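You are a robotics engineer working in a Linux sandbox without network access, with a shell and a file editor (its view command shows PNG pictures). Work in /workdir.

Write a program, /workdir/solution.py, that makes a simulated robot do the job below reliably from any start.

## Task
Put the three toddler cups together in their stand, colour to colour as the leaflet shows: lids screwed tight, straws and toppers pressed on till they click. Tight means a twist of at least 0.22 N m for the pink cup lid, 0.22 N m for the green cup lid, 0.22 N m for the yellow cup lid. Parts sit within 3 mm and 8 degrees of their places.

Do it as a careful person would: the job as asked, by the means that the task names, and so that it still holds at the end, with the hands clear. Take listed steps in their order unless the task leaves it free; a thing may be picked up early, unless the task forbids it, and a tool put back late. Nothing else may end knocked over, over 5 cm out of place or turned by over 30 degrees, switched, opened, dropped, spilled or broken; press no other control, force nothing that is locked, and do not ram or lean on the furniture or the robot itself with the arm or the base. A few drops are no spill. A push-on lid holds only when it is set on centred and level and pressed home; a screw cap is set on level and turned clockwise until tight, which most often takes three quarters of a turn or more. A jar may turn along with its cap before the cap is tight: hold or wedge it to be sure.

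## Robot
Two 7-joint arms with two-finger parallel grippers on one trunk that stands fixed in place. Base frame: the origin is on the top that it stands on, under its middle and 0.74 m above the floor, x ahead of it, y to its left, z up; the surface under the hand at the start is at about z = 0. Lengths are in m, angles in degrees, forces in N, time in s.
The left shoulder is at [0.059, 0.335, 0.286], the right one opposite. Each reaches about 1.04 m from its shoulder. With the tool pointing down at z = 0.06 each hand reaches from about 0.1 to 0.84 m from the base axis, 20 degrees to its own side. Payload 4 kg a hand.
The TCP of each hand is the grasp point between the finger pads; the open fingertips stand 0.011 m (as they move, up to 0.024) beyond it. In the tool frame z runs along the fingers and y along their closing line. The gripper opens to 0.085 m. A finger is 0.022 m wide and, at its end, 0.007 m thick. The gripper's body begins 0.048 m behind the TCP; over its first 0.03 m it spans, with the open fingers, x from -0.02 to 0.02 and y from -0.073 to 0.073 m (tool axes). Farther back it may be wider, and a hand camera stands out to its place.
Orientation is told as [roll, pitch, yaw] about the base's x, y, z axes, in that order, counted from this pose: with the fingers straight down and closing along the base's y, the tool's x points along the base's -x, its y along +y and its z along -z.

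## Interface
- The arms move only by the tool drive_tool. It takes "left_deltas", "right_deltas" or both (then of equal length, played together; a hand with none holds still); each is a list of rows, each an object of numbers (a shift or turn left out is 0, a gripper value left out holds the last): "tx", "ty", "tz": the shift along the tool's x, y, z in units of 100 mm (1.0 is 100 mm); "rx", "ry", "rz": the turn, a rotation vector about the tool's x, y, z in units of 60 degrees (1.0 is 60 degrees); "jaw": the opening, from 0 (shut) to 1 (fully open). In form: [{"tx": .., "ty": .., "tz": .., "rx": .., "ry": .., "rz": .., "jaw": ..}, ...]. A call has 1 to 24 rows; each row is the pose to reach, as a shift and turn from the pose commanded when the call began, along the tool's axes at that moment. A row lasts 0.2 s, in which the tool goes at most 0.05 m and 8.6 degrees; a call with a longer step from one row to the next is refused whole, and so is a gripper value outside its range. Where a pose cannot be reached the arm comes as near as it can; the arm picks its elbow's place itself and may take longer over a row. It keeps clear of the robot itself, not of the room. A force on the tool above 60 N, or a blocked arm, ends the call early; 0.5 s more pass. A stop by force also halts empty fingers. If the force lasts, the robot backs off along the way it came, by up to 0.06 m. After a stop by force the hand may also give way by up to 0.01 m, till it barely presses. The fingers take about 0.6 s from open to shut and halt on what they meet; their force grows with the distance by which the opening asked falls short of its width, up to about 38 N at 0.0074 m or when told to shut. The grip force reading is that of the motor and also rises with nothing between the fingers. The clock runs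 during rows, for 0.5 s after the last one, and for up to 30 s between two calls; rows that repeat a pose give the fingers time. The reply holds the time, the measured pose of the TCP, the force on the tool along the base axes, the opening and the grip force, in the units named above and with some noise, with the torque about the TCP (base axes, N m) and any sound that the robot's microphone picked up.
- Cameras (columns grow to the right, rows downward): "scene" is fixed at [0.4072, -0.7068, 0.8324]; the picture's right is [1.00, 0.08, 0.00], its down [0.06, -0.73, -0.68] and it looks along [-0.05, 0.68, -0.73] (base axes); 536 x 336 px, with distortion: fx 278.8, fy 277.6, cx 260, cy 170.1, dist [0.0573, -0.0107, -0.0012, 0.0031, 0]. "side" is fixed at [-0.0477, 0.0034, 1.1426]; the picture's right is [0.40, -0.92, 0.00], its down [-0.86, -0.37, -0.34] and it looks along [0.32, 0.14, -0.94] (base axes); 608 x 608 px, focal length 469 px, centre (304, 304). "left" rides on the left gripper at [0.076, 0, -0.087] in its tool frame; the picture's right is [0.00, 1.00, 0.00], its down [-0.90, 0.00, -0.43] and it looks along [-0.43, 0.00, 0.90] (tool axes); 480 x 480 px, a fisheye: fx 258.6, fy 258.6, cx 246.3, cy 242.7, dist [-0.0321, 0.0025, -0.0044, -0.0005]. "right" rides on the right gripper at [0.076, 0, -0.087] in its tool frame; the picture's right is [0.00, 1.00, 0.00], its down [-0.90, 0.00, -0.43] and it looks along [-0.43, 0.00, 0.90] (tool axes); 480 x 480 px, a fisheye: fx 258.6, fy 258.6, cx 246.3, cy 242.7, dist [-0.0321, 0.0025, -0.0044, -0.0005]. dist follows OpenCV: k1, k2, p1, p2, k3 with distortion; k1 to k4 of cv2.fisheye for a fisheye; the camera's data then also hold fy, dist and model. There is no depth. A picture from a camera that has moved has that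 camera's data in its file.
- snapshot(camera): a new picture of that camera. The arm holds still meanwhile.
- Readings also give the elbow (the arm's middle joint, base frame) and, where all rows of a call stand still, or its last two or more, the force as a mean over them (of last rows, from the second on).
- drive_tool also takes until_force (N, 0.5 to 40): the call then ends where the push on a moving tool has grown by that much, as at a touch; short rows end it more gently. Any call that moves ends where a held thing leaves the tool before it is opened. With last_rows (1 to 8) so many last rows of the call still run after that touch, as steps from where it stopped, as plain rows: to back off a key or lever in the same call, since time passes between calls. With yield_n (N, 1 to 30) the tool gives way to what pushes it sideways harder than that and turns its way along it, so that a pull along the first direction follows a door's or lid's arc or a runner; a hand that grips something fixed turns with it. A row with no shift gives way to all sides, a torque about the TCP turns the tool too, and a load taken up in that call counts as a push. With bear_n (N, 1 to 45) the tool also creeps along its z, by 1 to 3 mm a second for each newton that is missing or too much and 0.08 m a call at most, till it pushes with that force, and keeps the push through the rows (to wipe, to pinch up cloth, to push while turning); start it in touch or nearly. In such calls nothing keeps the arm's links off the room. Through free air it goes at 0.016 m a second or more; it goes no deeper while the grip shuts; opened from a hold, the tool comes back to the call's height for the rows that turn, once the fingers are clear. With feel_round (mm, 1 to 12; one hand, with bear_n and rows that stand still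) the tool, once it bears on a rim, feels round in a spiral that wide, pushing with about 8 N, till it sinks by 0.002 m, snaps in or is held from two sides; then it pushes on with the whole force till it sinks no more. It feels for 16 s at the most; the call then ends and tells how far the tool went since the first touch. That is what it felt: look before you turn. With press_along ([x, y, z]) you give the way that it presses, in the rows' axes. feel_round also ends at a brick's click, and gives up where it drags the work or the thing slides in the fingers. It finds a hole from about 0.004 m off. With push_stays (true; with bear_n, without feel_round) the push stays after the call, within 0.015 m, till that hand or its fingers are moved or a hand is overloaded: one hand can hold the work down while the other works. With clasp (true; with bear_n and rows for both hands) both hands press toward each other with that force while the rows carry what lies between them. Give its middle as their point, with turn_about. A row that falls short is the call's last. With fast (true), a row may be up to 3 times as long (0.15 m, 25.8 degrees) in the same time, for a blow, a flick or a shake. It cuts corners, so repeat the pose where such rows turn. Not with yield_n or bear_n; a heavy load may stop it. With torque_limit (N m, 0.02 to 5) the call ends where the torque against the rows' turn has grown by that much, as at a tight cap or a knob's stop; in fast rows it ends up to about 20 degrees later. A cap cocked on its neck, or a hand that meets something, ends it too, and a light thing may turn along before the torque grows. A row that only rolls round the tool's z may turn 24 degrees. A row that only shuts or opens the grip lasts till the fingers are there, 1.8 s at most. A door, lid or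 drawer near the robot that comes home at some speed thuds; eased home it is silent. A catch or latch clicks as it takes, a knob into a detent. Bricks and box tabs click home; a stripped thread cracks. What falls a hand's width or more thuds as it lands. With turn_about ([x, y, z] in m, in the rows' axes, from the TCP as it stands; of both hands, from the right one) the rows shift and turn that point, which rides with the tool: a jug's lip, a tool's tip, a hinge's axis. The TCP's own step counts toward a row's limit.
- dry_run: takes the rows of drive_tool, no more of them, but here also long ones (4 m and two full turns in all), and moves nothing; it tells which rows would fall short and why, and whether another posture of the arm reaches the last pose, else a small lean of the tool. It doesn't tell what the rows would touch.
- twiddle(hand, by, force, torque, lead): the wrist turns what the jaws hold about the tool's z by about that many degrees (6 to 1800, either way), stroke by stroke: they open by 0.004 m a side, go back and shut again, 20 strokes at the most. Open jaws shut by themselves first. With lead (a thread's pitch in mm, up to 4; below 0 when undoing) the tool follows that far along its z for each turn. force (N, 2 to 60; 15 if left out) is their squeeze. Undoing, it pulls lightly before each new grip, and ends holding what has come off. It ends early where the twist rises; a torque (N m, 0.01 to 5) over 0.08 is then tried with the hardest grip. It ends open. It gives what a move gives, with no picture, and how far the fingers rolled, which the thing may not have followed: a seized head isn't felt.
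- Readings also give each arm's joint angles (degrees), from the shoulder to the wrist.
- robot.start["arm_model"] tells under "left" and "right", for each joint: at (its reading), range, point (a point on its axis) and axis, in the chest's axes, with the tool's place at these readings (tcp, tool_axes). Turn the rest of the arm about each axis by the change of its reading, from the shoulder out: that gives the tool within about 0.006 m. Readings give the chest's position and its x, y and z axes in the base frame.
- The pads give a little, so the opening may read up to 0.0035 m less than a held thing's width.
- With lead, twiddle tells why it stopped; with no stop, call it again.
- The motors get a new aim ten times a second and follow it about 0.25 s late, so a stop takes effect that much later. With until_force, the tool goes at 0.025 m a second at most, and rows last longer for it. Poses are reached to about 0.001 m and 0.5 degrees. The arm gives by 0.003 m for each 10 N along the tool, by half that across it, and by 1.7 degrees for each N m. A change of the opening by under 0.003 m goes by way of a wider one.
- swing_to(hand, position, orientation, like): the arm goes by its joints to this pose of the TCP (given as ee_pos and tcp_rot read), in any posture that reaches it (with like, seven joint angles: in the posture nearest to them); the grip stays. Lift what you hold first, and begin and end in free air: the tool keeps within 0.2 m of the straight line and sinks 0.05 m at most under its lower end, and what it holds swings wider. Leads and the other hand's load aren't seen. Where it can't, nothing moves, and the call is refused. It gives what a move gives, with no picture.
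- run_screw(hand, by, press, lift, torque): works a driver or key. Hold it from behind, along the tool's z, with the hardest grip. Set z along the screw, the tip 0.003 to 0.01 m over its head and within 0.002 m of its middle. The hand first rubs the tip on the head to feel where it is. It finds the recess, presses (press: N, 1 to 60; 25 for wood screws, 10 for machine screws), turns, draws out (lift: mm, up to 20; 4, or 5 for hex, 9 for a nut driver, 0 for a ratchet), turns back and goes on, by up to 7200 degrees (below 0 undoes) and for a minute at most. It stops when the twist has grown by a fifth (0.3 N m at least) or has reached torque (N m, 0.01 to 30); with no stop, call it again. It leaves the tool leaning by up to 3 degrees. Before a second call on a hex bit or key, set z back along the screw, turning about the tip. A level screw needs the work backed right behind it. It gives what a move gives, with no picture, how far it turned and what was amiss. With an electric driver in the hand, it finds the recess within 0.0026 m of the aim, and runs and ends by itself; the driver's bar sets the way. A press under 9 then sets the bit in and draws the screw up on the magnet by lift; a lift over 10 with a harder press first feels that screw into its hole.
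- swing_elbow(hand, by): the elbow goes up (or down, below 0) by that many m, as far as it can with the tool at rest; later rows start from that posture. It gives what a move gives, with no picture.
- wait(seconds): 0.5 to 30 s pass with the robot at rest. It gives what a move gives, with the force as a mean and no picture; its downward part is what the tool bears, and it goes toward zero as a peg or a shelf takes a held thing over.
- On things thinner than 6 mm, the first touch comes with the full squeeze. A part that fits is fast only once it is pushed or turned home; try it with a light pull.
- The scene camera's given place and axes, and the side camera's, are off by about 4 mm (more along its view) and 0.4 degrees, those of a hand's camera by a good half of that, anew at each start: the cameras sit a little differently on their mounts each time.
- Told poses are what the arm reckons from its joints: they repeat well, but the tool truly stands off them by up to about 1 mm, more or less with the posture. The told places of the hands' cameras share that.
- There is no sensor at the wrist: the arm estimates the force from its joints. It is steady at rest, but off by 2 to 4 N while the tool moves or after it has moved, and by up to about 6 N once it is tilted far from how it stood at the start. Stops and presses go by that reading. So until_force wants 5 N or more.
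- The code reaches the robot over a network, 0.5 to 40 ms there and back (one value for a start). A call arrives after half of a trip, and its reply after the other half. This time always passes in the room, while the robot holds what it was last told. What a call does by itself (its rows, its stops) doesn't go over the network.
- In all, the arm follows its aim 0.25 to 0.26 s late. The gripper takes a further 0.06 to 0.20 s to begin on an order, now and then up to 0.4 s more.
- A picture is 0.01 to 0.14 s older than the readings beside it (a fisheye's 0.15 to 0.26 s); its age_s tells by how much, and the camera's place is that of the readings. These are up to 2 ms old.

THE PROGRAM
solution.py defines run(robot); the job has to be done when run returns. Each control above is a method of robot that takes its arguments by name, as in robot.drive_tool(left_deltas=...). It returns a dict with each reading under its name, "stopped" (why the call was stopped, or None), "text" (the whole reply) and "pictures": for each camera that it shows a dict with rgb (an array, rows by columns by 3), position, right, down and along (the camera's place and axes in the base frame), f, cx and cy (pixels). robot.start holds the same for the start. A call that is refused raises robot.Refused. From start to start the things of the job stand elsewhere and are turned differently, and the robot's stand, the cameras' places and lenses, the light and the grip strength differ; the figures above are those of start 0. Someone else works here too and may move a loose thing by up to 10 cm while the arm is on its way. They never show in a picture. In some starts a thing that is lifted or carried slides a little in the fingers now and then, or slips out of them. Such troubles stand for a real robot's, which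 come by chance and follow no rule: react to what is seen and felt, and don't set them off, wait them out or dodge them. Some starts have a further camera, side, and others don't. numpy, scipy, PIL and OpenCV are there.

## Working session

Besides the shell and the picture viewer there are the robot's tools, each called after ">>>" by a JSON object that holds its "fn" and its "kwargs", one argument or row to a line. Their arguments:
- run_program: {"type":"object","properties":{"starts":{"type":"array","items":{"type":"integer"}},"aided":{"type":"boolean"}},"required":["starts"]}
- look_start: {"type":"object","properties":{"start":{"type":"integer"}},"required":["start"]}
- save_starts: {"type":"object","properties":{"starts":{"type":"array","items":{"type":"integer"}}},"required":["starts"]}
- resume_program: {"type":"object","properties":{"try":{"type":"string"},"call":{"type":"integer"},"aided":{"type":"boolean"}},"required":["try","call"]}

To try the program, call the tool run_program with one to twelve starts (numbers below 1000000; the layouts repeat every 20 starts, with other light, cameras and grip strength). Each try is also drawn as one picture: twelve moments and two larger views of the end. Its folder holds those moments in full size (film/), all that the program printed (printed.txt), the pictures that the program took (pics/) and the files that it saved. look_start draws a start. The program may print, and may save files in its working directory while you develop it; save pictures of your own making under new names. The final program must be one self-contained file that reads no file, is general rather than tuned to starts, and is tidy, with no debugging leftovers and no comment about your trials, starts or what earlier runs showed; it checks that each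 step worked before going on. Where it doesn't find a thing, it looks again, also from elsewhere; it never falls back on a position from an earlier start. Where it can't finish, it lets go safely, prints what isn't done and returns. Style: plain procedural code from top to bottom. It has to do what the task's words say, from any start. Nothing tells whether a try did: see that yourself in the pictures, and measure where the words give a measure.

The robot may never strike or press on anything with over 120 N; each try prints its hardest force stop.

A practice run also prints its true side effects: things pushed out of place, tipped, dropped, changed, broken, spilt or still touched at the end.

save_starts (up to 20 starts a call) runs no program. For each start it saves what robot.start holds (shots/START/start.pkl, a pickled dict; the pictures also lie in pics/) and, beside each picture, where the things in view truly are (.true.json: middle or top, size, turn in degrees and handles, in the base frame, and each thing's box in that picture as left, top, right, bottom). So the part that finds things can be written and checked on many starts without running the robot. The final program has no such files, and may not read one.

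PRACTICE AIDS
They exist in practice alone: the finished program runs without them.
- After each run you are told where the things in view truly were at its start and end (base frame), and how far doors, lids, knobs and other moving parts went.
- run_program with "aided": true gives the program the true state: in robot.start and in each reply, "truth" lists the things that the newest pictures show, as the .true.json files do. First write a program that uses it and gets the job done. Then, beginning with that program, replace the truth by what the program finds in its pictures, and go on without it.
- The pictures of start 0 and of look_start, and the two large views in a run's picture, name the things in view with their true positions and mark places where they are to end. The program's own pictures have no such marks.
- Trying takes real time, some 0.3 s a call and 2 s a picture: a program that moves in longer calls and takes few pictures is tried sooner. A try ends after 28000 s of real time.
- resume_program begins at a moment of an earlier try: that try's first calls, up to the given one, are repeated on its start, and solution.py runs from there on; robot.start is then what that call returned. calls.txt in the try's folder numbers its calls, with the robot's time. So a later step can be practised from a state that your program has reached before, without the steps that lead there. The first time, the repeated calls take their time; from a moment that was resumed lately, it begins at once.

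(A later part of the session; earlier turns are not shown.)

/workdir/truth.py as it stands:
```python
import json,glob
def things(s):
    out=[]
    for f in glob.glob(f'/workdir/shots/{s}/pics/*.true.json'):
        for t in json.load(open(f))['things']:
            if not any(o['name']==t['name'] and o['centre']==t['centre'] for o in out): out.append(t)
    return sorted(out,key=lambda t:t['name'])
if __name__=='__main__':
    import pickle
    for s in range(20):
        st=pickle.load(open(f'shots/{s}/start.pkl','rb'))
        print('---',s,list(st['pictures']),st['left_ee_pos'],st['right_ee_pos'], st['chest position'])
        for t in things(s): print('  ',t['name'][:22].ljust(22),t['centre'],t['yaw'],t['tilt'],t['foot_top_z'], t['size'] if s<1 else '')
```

View /workdir/v/m0.png

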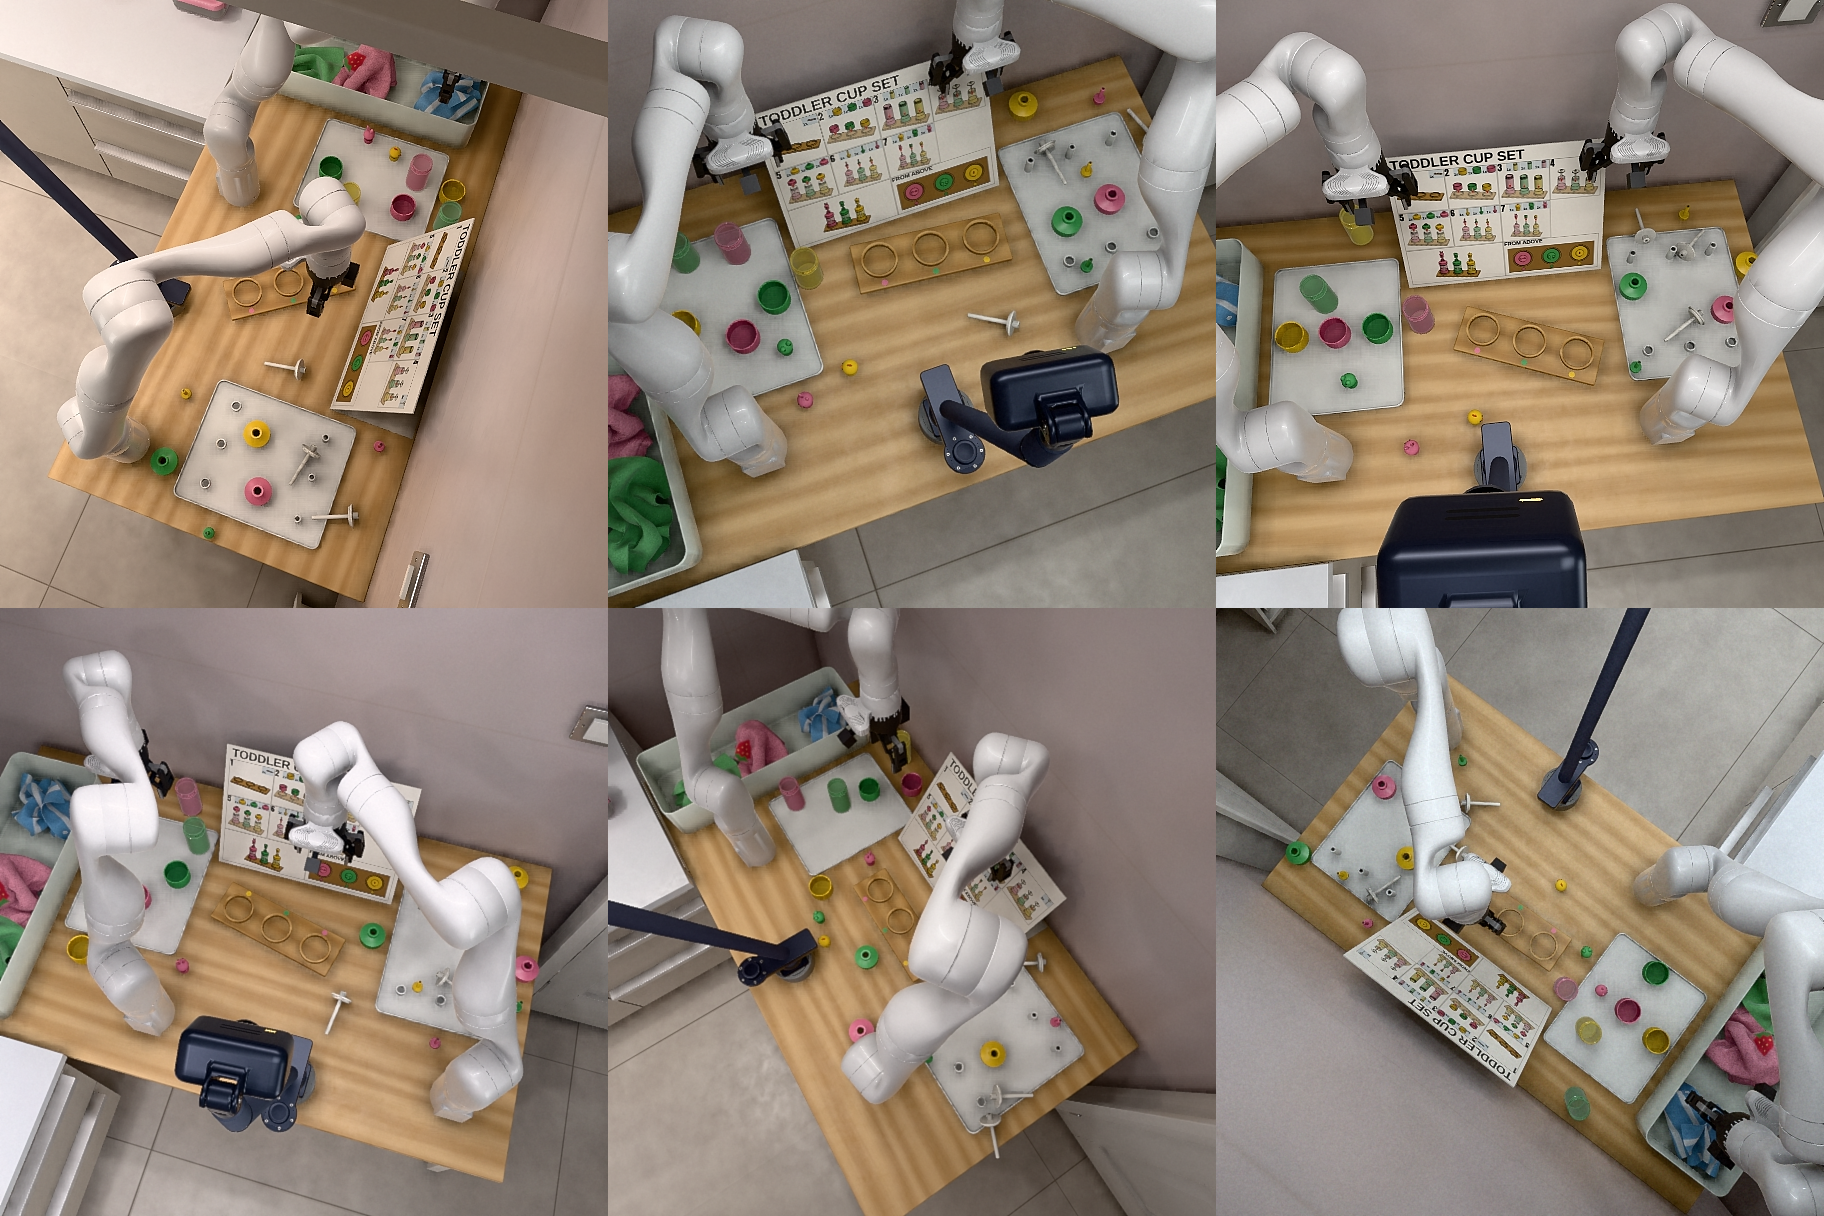

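```bash
cd /workdir; python3 -c "
from truth import *
import pickle,numpy as np,collections
R=collections.defaultdict(list)
for s in range(20):
    st=pickle.load(open(f'shots/{s}/start.pkl','rb'))
    T=things(s)
    stand=[t for t in T if 'stand' in t['name']]
    print(s,len(T),len(st['pictures']),st['left_ee_pos'],st['right_ee_pos'],[(t['centre'][:2],t['yaw']) for t in stand],'|',[(t['centre'],t['tilt']) for t in T if 'seal' in t['name']], [ (t['name'],t['tilt'],t['foot_top_z']) for t in T if 'seal' not in t['name'] and (t['tilt'] or t['foot_top_z'][0]>0.005)])
    for t in T: R[t['name'].split()[-1]].append(t['centre'])
for k,v in R.items():
    v=np.array(v); print(k,v.min(0),v.max(0))
"
```

```text
0 16 4 [0.4777, 0.5947, 0.2754] [0.3751, 0.0257, 0.2985] [([0.351, 0.143], -77.0)] | [([0.358, -0.394, 0.017], 74), ([0.185, -0.311, 0.018], 82), ([0.577, -0.328, 0.015], 76)] []
1 16 4 [0.4646, 0.5537, 0.3373] [0.3723, 0.0531, 0.3055] [([0.262, 0.131], 35.0)] | [([0.323, -0.057, 0.015], 76), ([0.435, -0.247, 0.019], 76), ([0.536, -0.322, 0.018], 80)] []
2 16 4 [0.4198, 0.1874, 0.3358] [0.4983, -0.2174, 0.2547] [([0.308, -0.083], -96.0)] | [([0.141, -0.146, 0.015], 76), ([0.403, -0.376, 0.019], 76), ([0.423, -0.578, 0.015], 76)] []
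3 16 4 [0.4309, 0.16, 0.3015] [0.4731, -0.2674, 0.2646] [([0.242, -0.083], -111.0)] | [([0.492, -0.365, 0.017], 74), ([0.435, -0.47, 0.019], 77), ([0.245, -0.407, 0.019], 76)] []
4 16 4 [0.4235, 0.4268, 0.3127] [0.3744, 0.0392, 0.3252] [([0.321, 0.125], 77.0)] | [([0.163, -0.051, 0.015], 76), ([0.519, -0.262, 0.017], 74), ([0.291, -0.29, 0.019], 76)] []
5 16 4 [0.409, 0.2092, 0.3038] [0.4485, -0.1014, 0.281] [([0.273, -0.05], -90.0)] | [([0.481, -0.308, 0.02], 84), ([0.275, -0.535, 0.022], 81), ([0.193, -0.581, 0.015], 71)] []
6 16 4 [0.4077, 0.632, 0.2898] [0.3736, 0.0402, 0.2689] [([0.338, 0.1], -88.0)] | [([0.462, -0.202, 0.019], 76), ([0.149, -0.14, 0.015], 76), ([0.28, -0.132, 0.017], 79)] []
7 16 4 [0.4294, 0.5579, 0.2609] [0.3762, 0.0042, 0.2402] [([0.339, 0.05], -94.0)] | [([0.547, -0.432, 0.017], 74), ([0.407, -0.313, 0.019], 76), ([0.237, -0.415, 0.022], 80)] []
8 16 4 [0.4643, 0.5439, 0.2727] [0.3753, 0.0255, 0.2839] [([0.311, 0.153], -87.0)] | [([0.482, -0.222, 0.019], 83), ([0.413, -0.215, 0.053], 0), ([0.173, -0.209, 0.019], 76)] []
9 16 4 [0.4293, 0.6009, 0.3304] [0.3745, 0.0342, 0.3383] [([0.308, 0.145], -91.0)] | [([0.222, -0.268, 0.019], 76), ([0.449, -0.263, 0.017], 79), ([0.521, -0.166, 0.015], 76)] []
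10 16 4 [0.442, 0.6089, 0.2805] [0.3763, 0.0023, 0.3177] [([0.334, 0.094], -108.0)] | [([0.541, -0.248, 0.017], 74), ([0.486, -0.185, 0.019], 76), ([0.502, -0.354, 0.017], 79)] []
11 16 4 [0.4561, 0.4879, 0.2974] [0.3759, 0.0278, 0.3355] [([0.329, 0.047], -80.0)] | [([0.354, -0.407, 0.018], 74), ([0.513, -0.275, 0.019], 76), ([0.289, -0.225, 0.019], 77)] []
12 16 4 [0.4461, 0.4407, 0.2645] [0.3758, -0.0244, 0.3307] [([0.273, -0.05], -90.0)] | [([0.276, -0.254, 0.017], 74), ([0.452, -0.489, 0.021], 79), ([0.133, -0.552, 0.015], 76)] []
13 16 4 [0.5368, 0.4502, 0.2665] [0.4525, -0.0839, 0.3188] [([0.317, -0.089], -87.0)] | [([0.485, -0.408, 0.018], 80), ([0.123, -0.517, 0.017], 74), ([0.387, -0.36, 0.019], 76)] []
14 16 4 [0.4638, 0.5189, 0.2592] [0.372, 0.0551, 0.2978] [([0.273, 0.15], -90.0)] | [([0.264, -0.134, 0.019], 76), ([0.328, -0.373, 0.017], 73), ([0.08, -0.209, 0.015], 76)] [('green drinking straw', 90, [-0.005, 0.027])]
15 16 4 [0.4274, 0.1703, 0.3224] [0.4436, -0.1216, 0.2961] [([0.286, -0.05], -93.0)] | [([0.18, -0.157, 0.015], 77), ([0.381, -0.385, 0.019], 76), ([0.209, -0.584, 0.015], 76)] []
16 16 4 [0.4092, 0.6313, 0.3269] [0.3769, 0.0038, 0.2558] [([0.318, 0.1], -82.0)] | [([0.223, -0.386, 0.022], 87), ([0.39, -0.426, 0.016], 71), ([0.314, -0.433, 0.015], 76)] []
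17 16 4 [0.4552, 0.5568, 0.2883] [0.376, 0.0137, 0.2433] [([0.383, 0.12], -91.0)] | [([0.514, -0.259, 0.019], 82), ([0.206, -0.392, 0.02], 78), ([0.231, -0.175, 0.022], 80)] [('pink drinking straw', 103, [-0.012, 0.03])]
18 16 4 [0.3912, 0.5614, 0.3505] [0.3712, 0.0598, 0.2723] [([0.327, 0.106], -91.0)] | [([0.224, 0.002, 0.015], 76), ([0.548, -0.392, 0.015], 76), ([0.35, -0.119, 0.017], 74)] []
19 16 4 [0.4056, 0.2167, 0.2738] [0.4477, -0.1049, 0.2794] [([0.274, -0.08], -86.0)] | [([0.138, -0.44, 0.017], 79), ([0.242, -0.56, 0.017], 74), ([0.458, -0.31, 0.021], 79)] []
stand [ 0.242 -0.089  0.013] [0.383 0.153 0.013]
topper [0.057 0.067 0.022] [0.559 0.628 0.032]
boot [0.112 0.034 0.017] [0.578 0.614 0.021]
lid [ 0.058 -0.509  0.019] [0.572 0.088 0.023]
straw [ 0.083 -0.588  0.009] [0.601 0.086 0.03 ]
cup [0.14  0.138 0.048] [0.597 0.607 0.052]
seal [ 0.08  -0.584  0.015] [0.577 0.002 0.053]
```

```bash
cd /workdir; python3 -c "
from PIL import Image
import os
L=[s for s in range(7,20) if os.path.exists(f'shots/{s}/pics/000_side.png')]
print(L)
W=Image.new('RGB',(480*4,480*3))
for i,s in enumerate(L[:12]):
    W.paste(Image.open(f'shots/{s}/pics/000_side.png').resize((480,480),Image.LANCZOS),(480*(i%4),480*(i//4)))
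W.save(f'v/m0.png')
"
```

```text
[7, 8, 9, 10, 11, 12, 13, 14, 15, 16, 17, 18, 19]
```

View /workdir/v/m0.png

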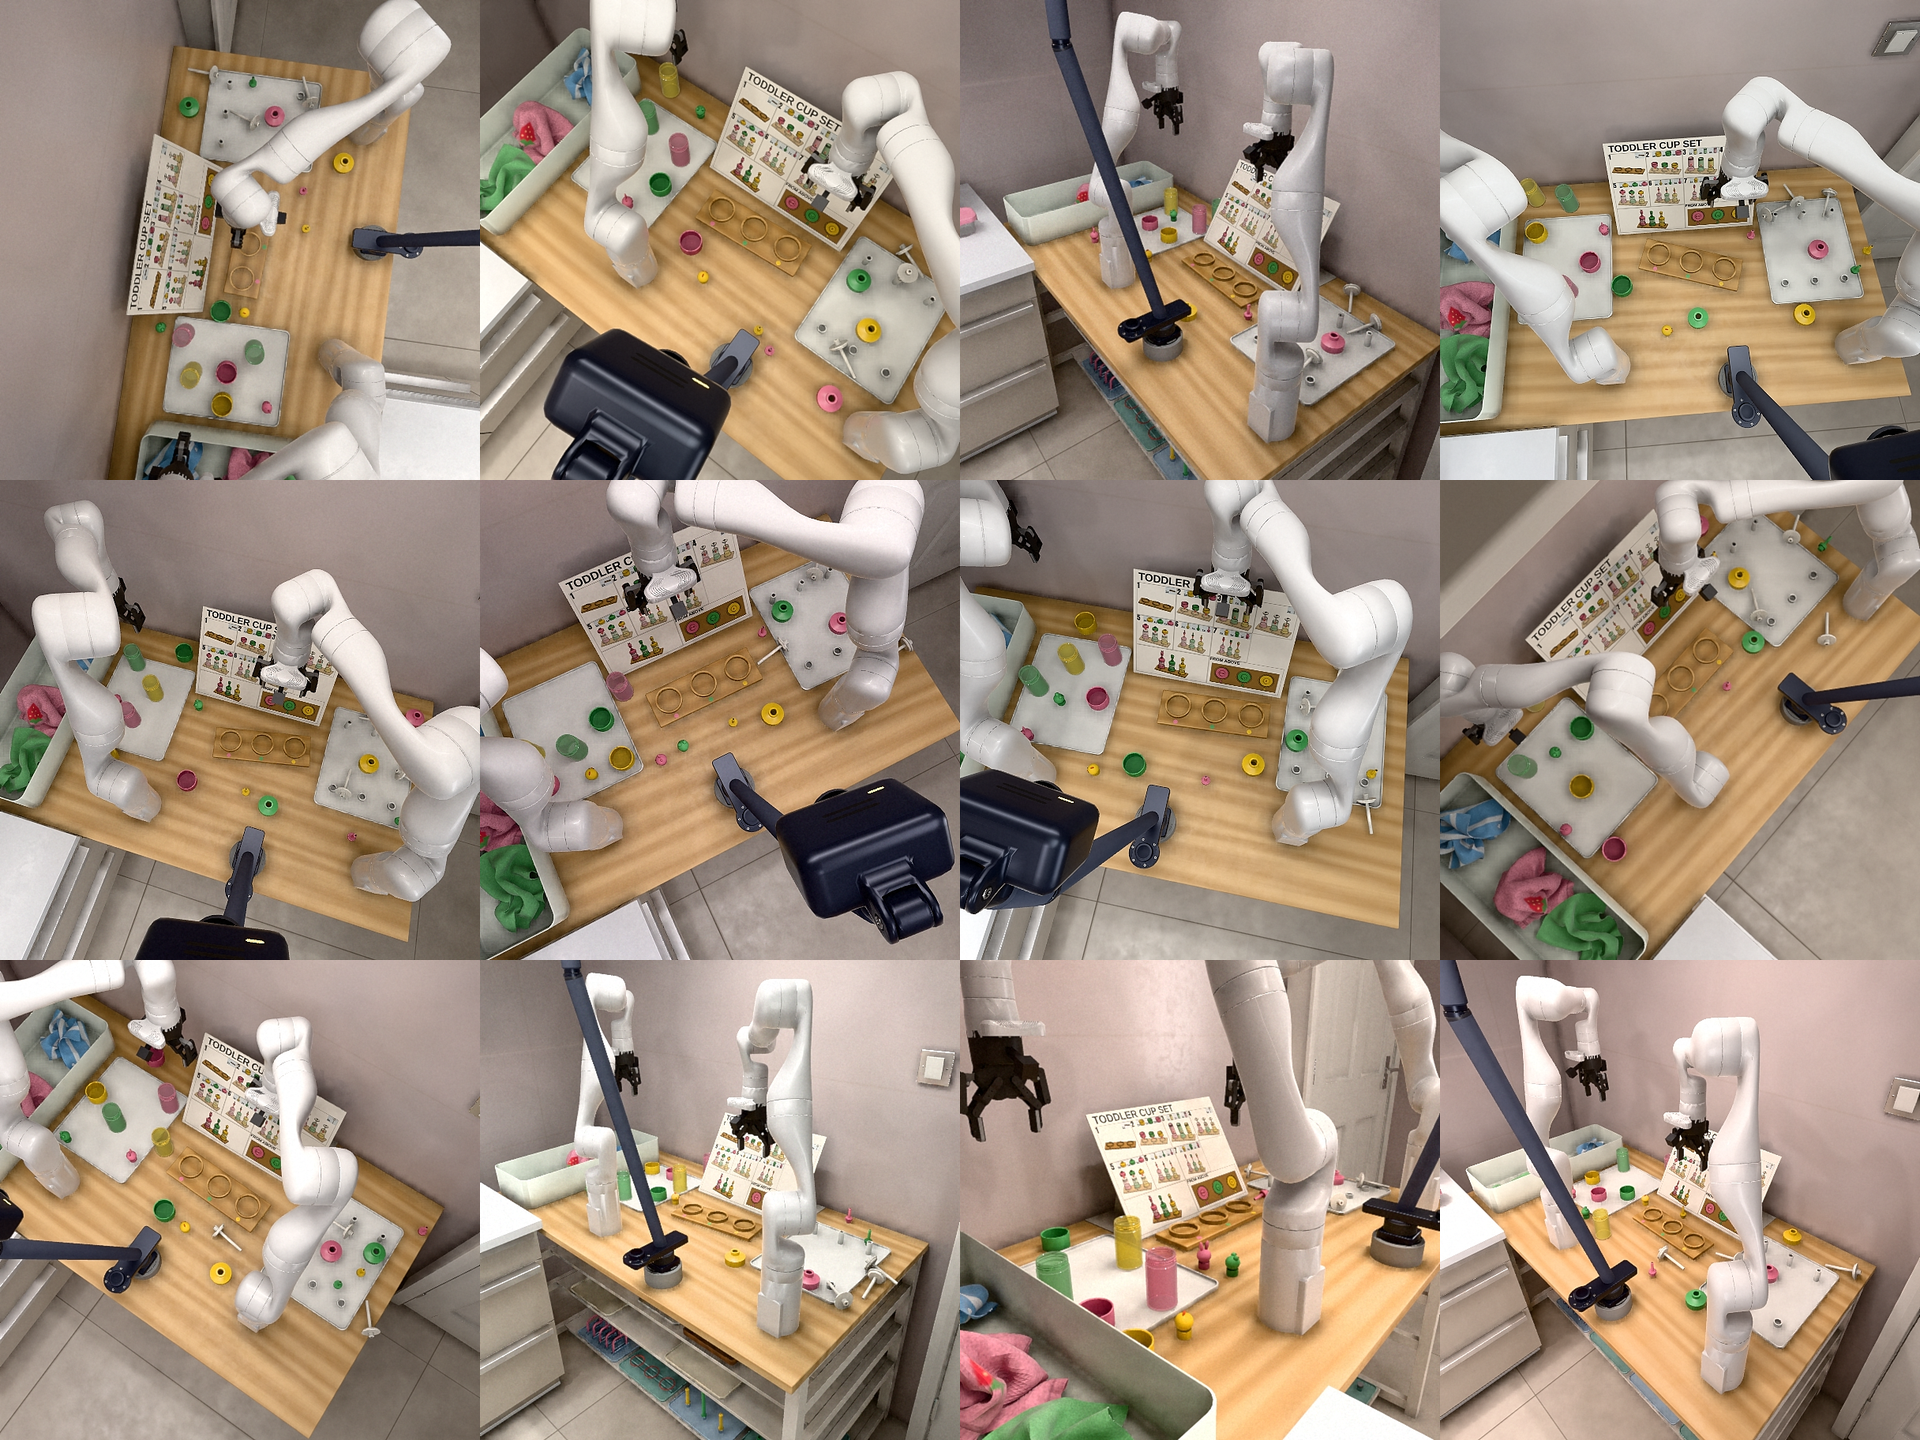

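```bash
cd /workdir; mkdir -p dev; cat > dev/base0.py <<'E'
import numpy as np, cv2, pickle, time
from scipy.spatial.transform import Rotation as Rot
R0=np.diag([-1.,1.,-1.])
S={}
def rot_of(rpy): return Rot.from_euler('xyz',rpy,degrees=True).as_matrix()@R0
def rpy_of(R): return Rot.from_matrix(R@R0).as_euler('xyz',degrees=True)
def pose(h): r=S['r']; return np.array(r[h+'_ee_pos']),rot_of(r[h+'_tcp_rot'])
def call(name,**k):
    r=getattr(S['robot'],name)(**k)
    if 'left_ee_pos' in r: S['r']=r
    if r.get('stopped'): print('STOPPED',name,r['stopped'])
    return r
def row(p0,Ra,p,R,jaw=None):
    d=Ra.T@(p-p0)*10; w=np.degrees(Rot.from_matrix(Ra.T@R).as_rotvec())/60
    o=dict(tx=d[0],ty=d[1],tz=d[2],rx=w[0],ry=w[1],rz=w[2]); o={k:float(v) for k,v in o.items()}
    if jaw is not None: o['jaw']=float(jaw)
    return o
def move(h,p,R=None,jaw=None,step=0.045,**k):
    p=np.array(p,float)
    while True:
        p0,Ra=pose(h)
        if R is None: R=Ra
        w=Rot.from_matrix(Ra.T@R).as_rotvec()
        n=int(max(1,np.ceil(np.linalg.norm(p-p0)/step),np.ceil(np.degrees(np.linalg.norm(w))/8)))
        rows=[row(p0,Ra,p0+(p-p0)*i/n,Ra@Rot.from_rotvec(w*i/n).as_matrix(),jaw) for i in range(1,min(n,24)+1)]
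        r=call('drive_tool',**{h+'_deltas':rows},**k)
        if n<=24 or r['stopped']: return r
def grip(h,jaw): return call('drive_tool',**{h+'_deltas':[{'jaw':jaw}]})
def snap(h,name=None):
    r=call('snapshot',camera=h); P=r['pictures'][h]
    if name: pickle.dump(P,open(name+'.pkl','wb')); cv2.imwrite(name+'.png',P['rgb'][:,:,::-1])
    return P
def init(robot): S['robot']=robot; S['r']=robot.start
def show(h):
    r=S['r']; print(h,r['time_s'],r[h+'_ee_pos'],r[h+'_tcp_rot'],'F',r[h+'_ft_force'],'T',r[h+'_torque'],'w',r[h+'_width'],r[h+'_grip_force'],r[h+'_joint angles'])
E
cat dev/base0.py > solution.py; cat >> solution.py <<'E'
def run(robot):
    init(robot)
    print(robot.start.get('truth'))
    t=time.time()
    r=move('right',[0.40,0.10,0.28],rot_of([0,0,0])); print(r['text'], r['pictures'].keys(), r.keys(), time.time()-t)
    for i,(p,pit) in enumerate([([0.44,0.20,0.20],-15),([0.44,0.10,0.20],-15),([0.44,0.0,0.20],-15),([0.42,0.0,0.13],-15),([0.42,0.18,0.13],-15)]):
        move('right',p,rot_of([0,pit,0])); show('right'); snap('right',f'leaf{i}')
    move('right',[0.35,0.0,0.25],rot_of([0,0,0]))
    for i,(p,pit) in enumerate([([0.36,-0.10,0.08],0),([0.33,-0.10,0.06],-30),([0.33,-0.10,0.2],0),([0.50,-0.32,0.2],0),([0.56,-0.30,0.08],0),([0.52,-0.28,0.07],-30),([0.45,-0.28,0.15],0)]):
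        move('right',p,rot_of([0,pit,0])); show('right'); snap('right',f'r{i}')
    for i,(p,pit) in enumerate([([0.42,0.5,0.25],0),([0.40,0.57,0.14],0),([0.26,0.40,0.2],0),([0.24,0.38,0.09],0),([0.24,0.38,0.2],0),([0.30,0.24,0.2],0),([0.32,0.24,0.07],0)]):
        move('left',p,rot_of([0,pit,0])); show('left'); snap('left',f'l{i}')
    print(time.time()-t)
E
```

```text
(no output)
```

>>> {"fn": "run_program", "kwargs": {
  "starts": [0],
  "aided": true
}}

```text
start 0: the program ran to its end; ended at 35 s after 40 calls; force stops 0; side effects: none; picture: runs/002_start0/film.png
truly, at the start (base frame, m): bamboo cup stand middle [0.351, 0.143, 0.013], turned -77.0 degrees; pink cup boot middle [0.248, 0.377, 0.021], turned 39.0 degrees; pink toddler cup middle [0.14, 0.262, 0.048], turned -19.0 degrees; straw seal middle [0.358, -0.394, 0.017], turned 155.0 degrees; green cup boot middle [0.25, 0.545, 0.021], turned -5.0 degrees; green toddler cup middle [0.338, 0.544, 0.052], turned -34.0 degrees; straw seal middle [0.185, -0.311, 0.018], turned -32.0 degrees; yellow cup boot middle [0.146, 0.505, 0.017], turned 26.0 degrees; yellow toddler cup middle [0.458, 0.453, 0.052], turned -109.0 degrees; straw seal middle [0.577, -0.328, 0.015], turned 180.0 degrees; pink cup lid middle [0.329, -0.257, 0.023], turned 43.0 degrees; pink drinking straw middle [0.583, -0.241, 0.026], turned 148.0 degrees; rabbit topper middle [0.464, 0.585, 0.032], turned 68.0 degrees; green cup lid middle [0.373, -0.101, 0.019], turned 76.0 degrees; green drinking straw middle [0.293, -0.348, 0.03], turned 134.0 degrees; frog topper middle [0.402, 0.571, 0.026], turned -178.0 degrees
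truly, at the end (base frame, m): bamboo cup stand middle [0.351, 0.143, 0.013], turned -77.0 degrees; pink cup boot middle [0.248, 0.377, 0.021], turned 39.0 degrees; pink toddler cup middle [0.14, 0.262, 0.048], turned -19.0 degrees; straw seal middle [0.358, -0.394, 0.017], turned 155.0 degrees; green cup boot middle [0.25, 0.545, 0.021], turned -5.0 degrees; green toddler cup middle [0.338, 0.544, 0.052], turned -34.0 degrees; straw seal middle [0.185, -0.311, 0.018], turned -32.0 degrees; yellow cup boot middle [0.146, 0.505, 0.017], turned 26.0 degrees; yellow toddler cup middle [0.458, 0.453, 0.052], turned -109.0 degrees; straw seal middle [0.577, -0.328, 0.015], turned 180.0 degrees; pink cup lid middle [0.329, -0.257, 0.023], turned 43.0 degrees; pink drinking straw middle [0.583, -0.241, 0.026], turned 148.0 degrees; rabbit topper middle [0.464, 0.585, 0.032], turned 68.0 degrees; green cup lid middle [0.373, -0.101, 0.019], turned 76.0 degrees; green drinking straw middle [0.293, -0.348, 0.03], turned 134.0 degrees; frog topper middle [0.402, 0.571, 0.026], turned -178.0 degrees
, 5.6, 97.1, 11.8, 48.0, 125.9]
right 5.4 [0.4206, 0.0003, 0.1297] [-0.1, -14.8, 0.0] F [0.7, 0.2, -1.3] T [0.06, 0.05, 0.11] w 0.0851 0.0 [55.0, 30.0, 7.9, 104.8, 12.2, 36.3, 122.2]
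right 6.7 [0.419, 0.18, 0.13] [-0.2, -14.8, 0.2] F [-0.3, 0.9, -2.6] T [-0.17, -0.2, 0.05] w 0.0851 0.0 [64.5, 46.3, 6.5, 71.7, 10.0, 55.2, 114.7]
right 10.1 [0.3595, -0.0999, 0.0795] [-0.2, 0.1, -0.2] F [0.6, 0.2, 0.9] T [0.15, 0.12, 0.1] w 0.0851 0.2 [38.0, 29.5, 0.8, 117.4, -0.6, 33.4, 143.0]
right 11.7 [0.3305, -0.1002, 0.0604] [-0.1, -30.2, -0.2] F [2.1, -0.9, -0.7] T [0.08, 0.22, 0.15] w 0.0851 0.0 [96.4, 39.4, 46.4, 142.9, 8.4, -8.1, 110.1]
right 13.4 [0.33, -0.1003, 0.2002] [0.0, -0.3, 0.4] F [0.3, 2.2, -0.3] T [-0.33, -0.06, 0.19] w 0.0851 0.1 [57.6, 13.7, 21.0, 113.0, -5.8, 53.9, 146.7]
right 15.4 [0.4995, -0.3198, 0.1985] [0.2, 0.1, 0.0] F [-0.9, 0.9, 0.5] T [-0.19, -0.17, -0.11] w 0.0851 0.0 [-4.7, 24.4, -8.1, 96.9, 3.6, 59.1, 175.5]
right 16.6 [0.5603, -0.3008, 0.0793] [0.1, 0.6, 0.0] F [-0.9, 0.7, 0.0] T [-0.05, -0.24, 0.0] w 0.0851 0.1 [-9.1, 42.9, -20.0, 91.8, 17.8, 49.1, 162.1]
right 18.3 [0.5187, -0.2797, 0.0694] [0.2, -30.5, 0.0] F [0.3, 0.8, 0.0] T [-0.08, 0.01, 0.03] w 0.0851 0.1 [27.3, 34.0, 24.5, 133.5, 28.5, -17.8, 140.1]
right 20.4 [0.4506, -0.2795, 0.1507] [-0.5, 0.2, -0.2] F [0.4, 0.2, 0.8] T [-0.04, -0.03, -0.04] w 0.0851 0.1 [-14.7, 26.4, -30.5, 108.9, 17.8, 49.6, 154.8]
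left 21.7 [0.42, 0.5001, 0.2503] [0.1, 0.0, 0.0] F [-0.5, -1.2, 0.6] T [0.14, -0.17, -0.09] w 0.0851 0.2 [-0.3, 16.6, 32.7, 100.2, -9.6, 66.0, -144.2]
left 22.8 [0.3998, 0.5703, 0.1386] [-0.2, 0.1, 0.0] F [-1.1, -1.1, 1.5] T [0.19, -0.3, -0.09] w 0.0851 0.0 [-13.7, 28.3, 30.7, 107.4, -18.6, 49.5, -126.3]
left 24.7 [0.2596, 0.3995, 0.2002] [0.1, -0.1, 0.0] F [0.1, 0.0, 0.0] T [0.02, 0.06, 0.03] w 0.0851 0.0 [11.6, -6.4, 28.3, 134.0, 4.0, 51.6, -165.8]
left 30.9 [0.2452, 0.3836, 0.1099] [0.0, 0.4, 0.2] F [-0.5, -0.6, 1.0] T [0.22, -0.13, -0.14] w 0.0851 0.1 [-135.3, -34.4, -86.9, 144.9, -47.9, 48.9, -95.0]
left 32.1 [0.2395, 0.3797, 0.2003] [0.2, -0.1, -0.2] F [0.1, -0.6, 0.7] T [0.0, 0.0, -0.12] w 0.0851 0.0 [-112.6, -34.2, -58.1, 135.0, -31.1, 67.8, -107.5]
left 33.5 [0.3003, 0.2401, 0.2001] [0.2, 0.1, -0.2] F [0.5, -0.4, 0.9] T [0.18, -0.01, -0.27] w 0.0851 0.2 [-98.5, -51.7, -64.6, 125.7, -45.2, 84.8, -128.7]
left 34.6 [0.3203, 0.24, 0.0701] [-0.2, 0.0, 0.2] F [1.5, -0.4, 1.8] T [0.07, 0.09, -0.09] w 0.0851 0.1 [-110.9, -62.4, -86.3, 134.9, -67.4, 73.6, -116.9]
66.53347826004028
```

```bash
cd /workdir; ls runs/002_start0 runs/002_start0/*/ | head -70; head -c 2500 runs/002_start0/printed.txt | tail -c 1200; echo; grep -v "^{" runs/002_start0/printed.txt | head -30 | cut -c1-400; head -5 runs/002_start0/calls.txt | cut -c1-300
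```

```text
runs/002_start0:
calls.txt
film
film.png
l0.pkl
l0.png
l1.pkl
l1.png
l2.pkl
l2.png
l3.pkl
l3.png
l4.pkl
l4.png
l5.pkl
l5.png
l6.pkl
l6.png
leaf0.pkl
leaf0.png
leaf1.pkl
leaf1.png
leaf2.pkl
leaf2.png
leaf3.pkl
leaf3.png
leaf4.pkl
leaf4.png
pics
printed.txt
r0.pkl
r0.png
r1.pkl
r1.png
r2.pkl
r2.png
r3.pkl
r3.png
r4.pkl
r4.png
r5.pkl
r5.png
r6.pkl
r6.png
solution.py

runs/002_start0/film/:
00_0s.png
01_5s.png
02_5s.png
03_12s.png
04_12s.png
05_18s.png
06_18s.png
07_25s.png
08_25s.png
09_31s.png
10_31s.png
11_35s.png

runs/002_start0/pics/:
000_left.json
000_left.png
000_right.json
000_right.png
000_scene.json
000_scene.png
000_side.json
000_side.png
003_right.json
: [0.004, 0.099]}, {'name': 'straw seal', 'centre': [0.577, -0.328, 0.015], 'size': [0.048, 0.048, 0.098], 'yaw': 180.0, 'tilt': 76, 'foot_top_z': [-0.02, 0.05]}, {'name': 'pink cup lid', 'centre': [0.329, -0.257, 0.023], 'size': [0.058, 0.058, 0.037], 'yaw': 43.0, 'tilt': 0, 'foot_top_z': [0.004, 0.041]}, {'name': 'pink drinking straw', 'centre': [0.583, -0.241, 0.026], 'size': [0.023, 0.023, 0.052], 'yaw': 148.0, 'tilt': 0, 'foot_top_z': [0.0, 0.052]}, {'name': 'rabbit topper', 'centre': [0.464, 0.585, 0.032], 'size': [0.028, 0.028, 0.057], 'yaw': 68.0, 'tilt': 0, 'foot_top_z': [0.004, 0.061]}, {'name': 'green cup lid', 'centre': [0.373, -0.101, 0.019], 'size': [0.058, 0.058, 0.037], 'yaw': 76.0, 'tilt': 0, 'foot_top_z': [0.0, 0.037]}, {'name': 'green drinking straw', 'centre': [0.293, -0.348, 0.03], 'size': [0.023, 0.023, 0.052], 'yaw': 134.0, 'tilt': 0, 'foot_top_z': [0.004, 0.056]}, {'name': 'frog topper', 'centre': [0.402, 0.571, 0.026], 'size': [0.028, 0.028, 0.043], 'yaw': -178.0, 'tilt': 0, 'foot_top_z': [0.004, 0.047]}]
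time_s: 0.9
left_ee_pos: [0.4776, 0.5947, 0.2755]
left_tcp_rot: [0.1, 0.0, 0.0]
left_ft_force: [0.3, 0.1, 0.3]
left_torque: [-0.01, 0.04, -0.07]
left_widt
[{'name': 'bamboo cup stand', 'centre': [0.351, 0.143, 0.013], 'size': [0.3, 0.1, 0.026], 'yaw': -77.0, 'tilt': 0, 'foot_top_z': [0.0, 0.026]}, {'name': 'pink cup boot', 'centre': [0.248, 0.377, 0.021], 'size': [0.058, 0.058, 0.034], 'yaw': 39.0, 'tilt': 0, 'foot_top_z': [0.004, 0.038]}, {'name': 'pink toddler cup', 'centre': [0.14, 0.262, 0.048], 'size': [0.052, 0.052, 0.095], 'yaw': -19.0, 'tilt
time_s: 0.9
left_ee_pos: [0.4776, 0.5947, 0.2755]
left_tcp_rot: [0.1, 0.0, 0.0]
left_ft_force: [0.3, 0.1, 0.3]
left_torque: [-0.01, 0.04, -0.07]
left_width: 0.0851
left_grip_force: 0.0
left_joint angles: [-12.9, 28.4, 32.2, 78.2, -15.0, 77.5, -134.8]
left_elbow: [0.257, 0.3822, 0.654]
right_ee_pos: [0.3998, 0.1003, 0.2803]
right_tcp_rot: [-0.1, 0.1, 0.0]
right_ft_force: [0.7, 0.2, 0.4]
right_torque: [0.0, 0.03, 0.07]
right_width: 0.0851
right_grip_force: 0.1
right_joint angles: [51.6, 34.4, 0.1, 63.5, 0.0, 82.2, 128.5]
right_elbow: [0.212, -0.1469, 0.6332]
right joints allow a turn about the tool's z of: [340.0, -60.0]
chest position: [-0.0001, 0.0, 0.2858]
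chest axes: [[1.0, 0.0, 0.0], [0.0, 1.0, 0.0], [0.0, 0.0, 1.0]] dict_keys([]) dict_keys(['stopped', 'text', 'time_s', 'left_ee_pos', 'left_tcp_rot', 'left_ft_force', 'left_torque', 'left_width', 'left_grip_force', 'left_joint angles', 'left_elbow', 'right_ee_pos', 'right_tcp_rot', 'right_ft_force', 'right_torque', 'right_width', 'right_grip_force', 'right_joint angles', 'right_elbow', "right joint
right 2.0 [0.4405, 0.2004, 0.2003] [0.2, -14.9, -0.2] F [1.8, 0.8, 0.2] T [-0.08, 0.09, -0.13] w 0.0851 0.1 [63.0, 46.2, 6.1, 58.1, 9.0, 68.2, 118.0]
right 3.2 [0.4401, 0.0987, 0.2003] [0.0, -15.2, 0.0] F [0.4, 1.7, -0.3] T [-0.14, 0.03, -0.08] w 0.0851 0.0 [58.9, 34.4, 6.6, 80.9, 10.3, 56.2, 121.2]
right 4.4 [0.4395, 0.0006, 0.1997] [-0.1, -15.2, 0.0] F [-1.0, 1.5, -0.7] T [-0.35, -0.21, -0.08] w 0.0851 0.1 [51.7, 25.2, 5.6, 97.1, 11.8, 48.0, 125.9]
right 5.4 [0.4206, 0.0003, 0.1297] [-0.1, -14.8, 0.0] F [0.7, 0.2, -1.3] T [0.06, 0.05, 0.11] w 0.0851 0.0 [55.0, 30.0, 7.9, 104.8, 12.2, 36.3, 122.2]
right 6.7 [0.419, 0.18, 0.13] [-0.2, -14.8, 0.2] F [-0.3, 0.9, -2.6] T [-0.17, -0.2, 0.05] w 0.0851 0.0 [64.5, 46.3, 6.5, 71.7, 10.0, 55.2, 114.7]
right 10.1 [0.3595, -0.0999, 0.0795] [-0.2, 0.1, -0.2] F [0.6, 0.2, 0.9] T [0.15, 0.12, 0.1] w 0.0851 0.2 [38.0, 29.5, 0.8, 117.4, -0.6, 33.4, 143.0]
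right 11.7 [0.3305, -0.1002, 0.0604] [-0.1, -30.2, -0.2] F [2.1, -0.9, -0.7] T [0.08, 0.22, 0.15] w 0.0851 0.0 [96.4, 39.4, 46.4, 142.9, 8.4, -8.1, 110.1]
right 13.4 [0.33, -0.1003, 0.2002] [0.0, -0.3, 0.4] F [0.3, 2.2, -0.3] T [-0.33, -0.06, 0.19] w 0.0851 0.1 [57.6, 13.7, 21.0, 113.0, -5.8, 53.9, 146.7]
right 15.4 [0.4995, -0.3198, 0.1985] [0.2, 0.1, 0.0] F [-0.9, 0.9, 0.5] T [-0.19, -0.17, -0.11] w 0.0851 0.0 [-4.7, 24.4, -8.1, 96.9, 3.6, 59.1, 175.5]
1 0.9 s drive_tool
2 2.0 s drive_tool
3 2.0 s snapshot
4 3.2 s drive_tool
5 3.2 s snapshot
```

```bash
cd /workdir; cat > dev/mont.py <<'E'
import sys
from PIL import Image
def mont(files,out,cols=3,crop=None,scale=1,rot=0):
    ims=[Image.open(f).convert('RGB') if isinstance(f,str) else Image.fromarray(f) for f in files]
    if crop: ims=[i.crop(crop) for i in ims]
    if rot: ims=[i.rotate(rot) for i in ims]
    ims=[i.resize((int(i.width*scale),int(i.height*scale)),Image.LANCZOS) for i in ims]
    w,h=max(i.width for i in ims),max(i.height for i in ims); W=Image.new('RGB',(w*cols,h*((len(ims)+cols-1)//cols)))
    for k,i in enumerate(ims): W.paste(i,(w*(k%cols),h*(k//cols)))
    W.save(out)
E
python3 -c "
import sys; sys.path.insert(0,'dev')
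from mont import *
d='runs/002_start0/'
mont([d+f'leaf{i}.png' for i in (0,1,3,4)],'v/a.png',2,crop=(0,0,480,420),scale=1.9,rot=180)
mont([d+f'r{i}.png' for i in (0,1,3,4,5,6)],'v/b.png',3,crop=(0,0,480,400),scale=1.3)
"
```

```text
(no output)
```

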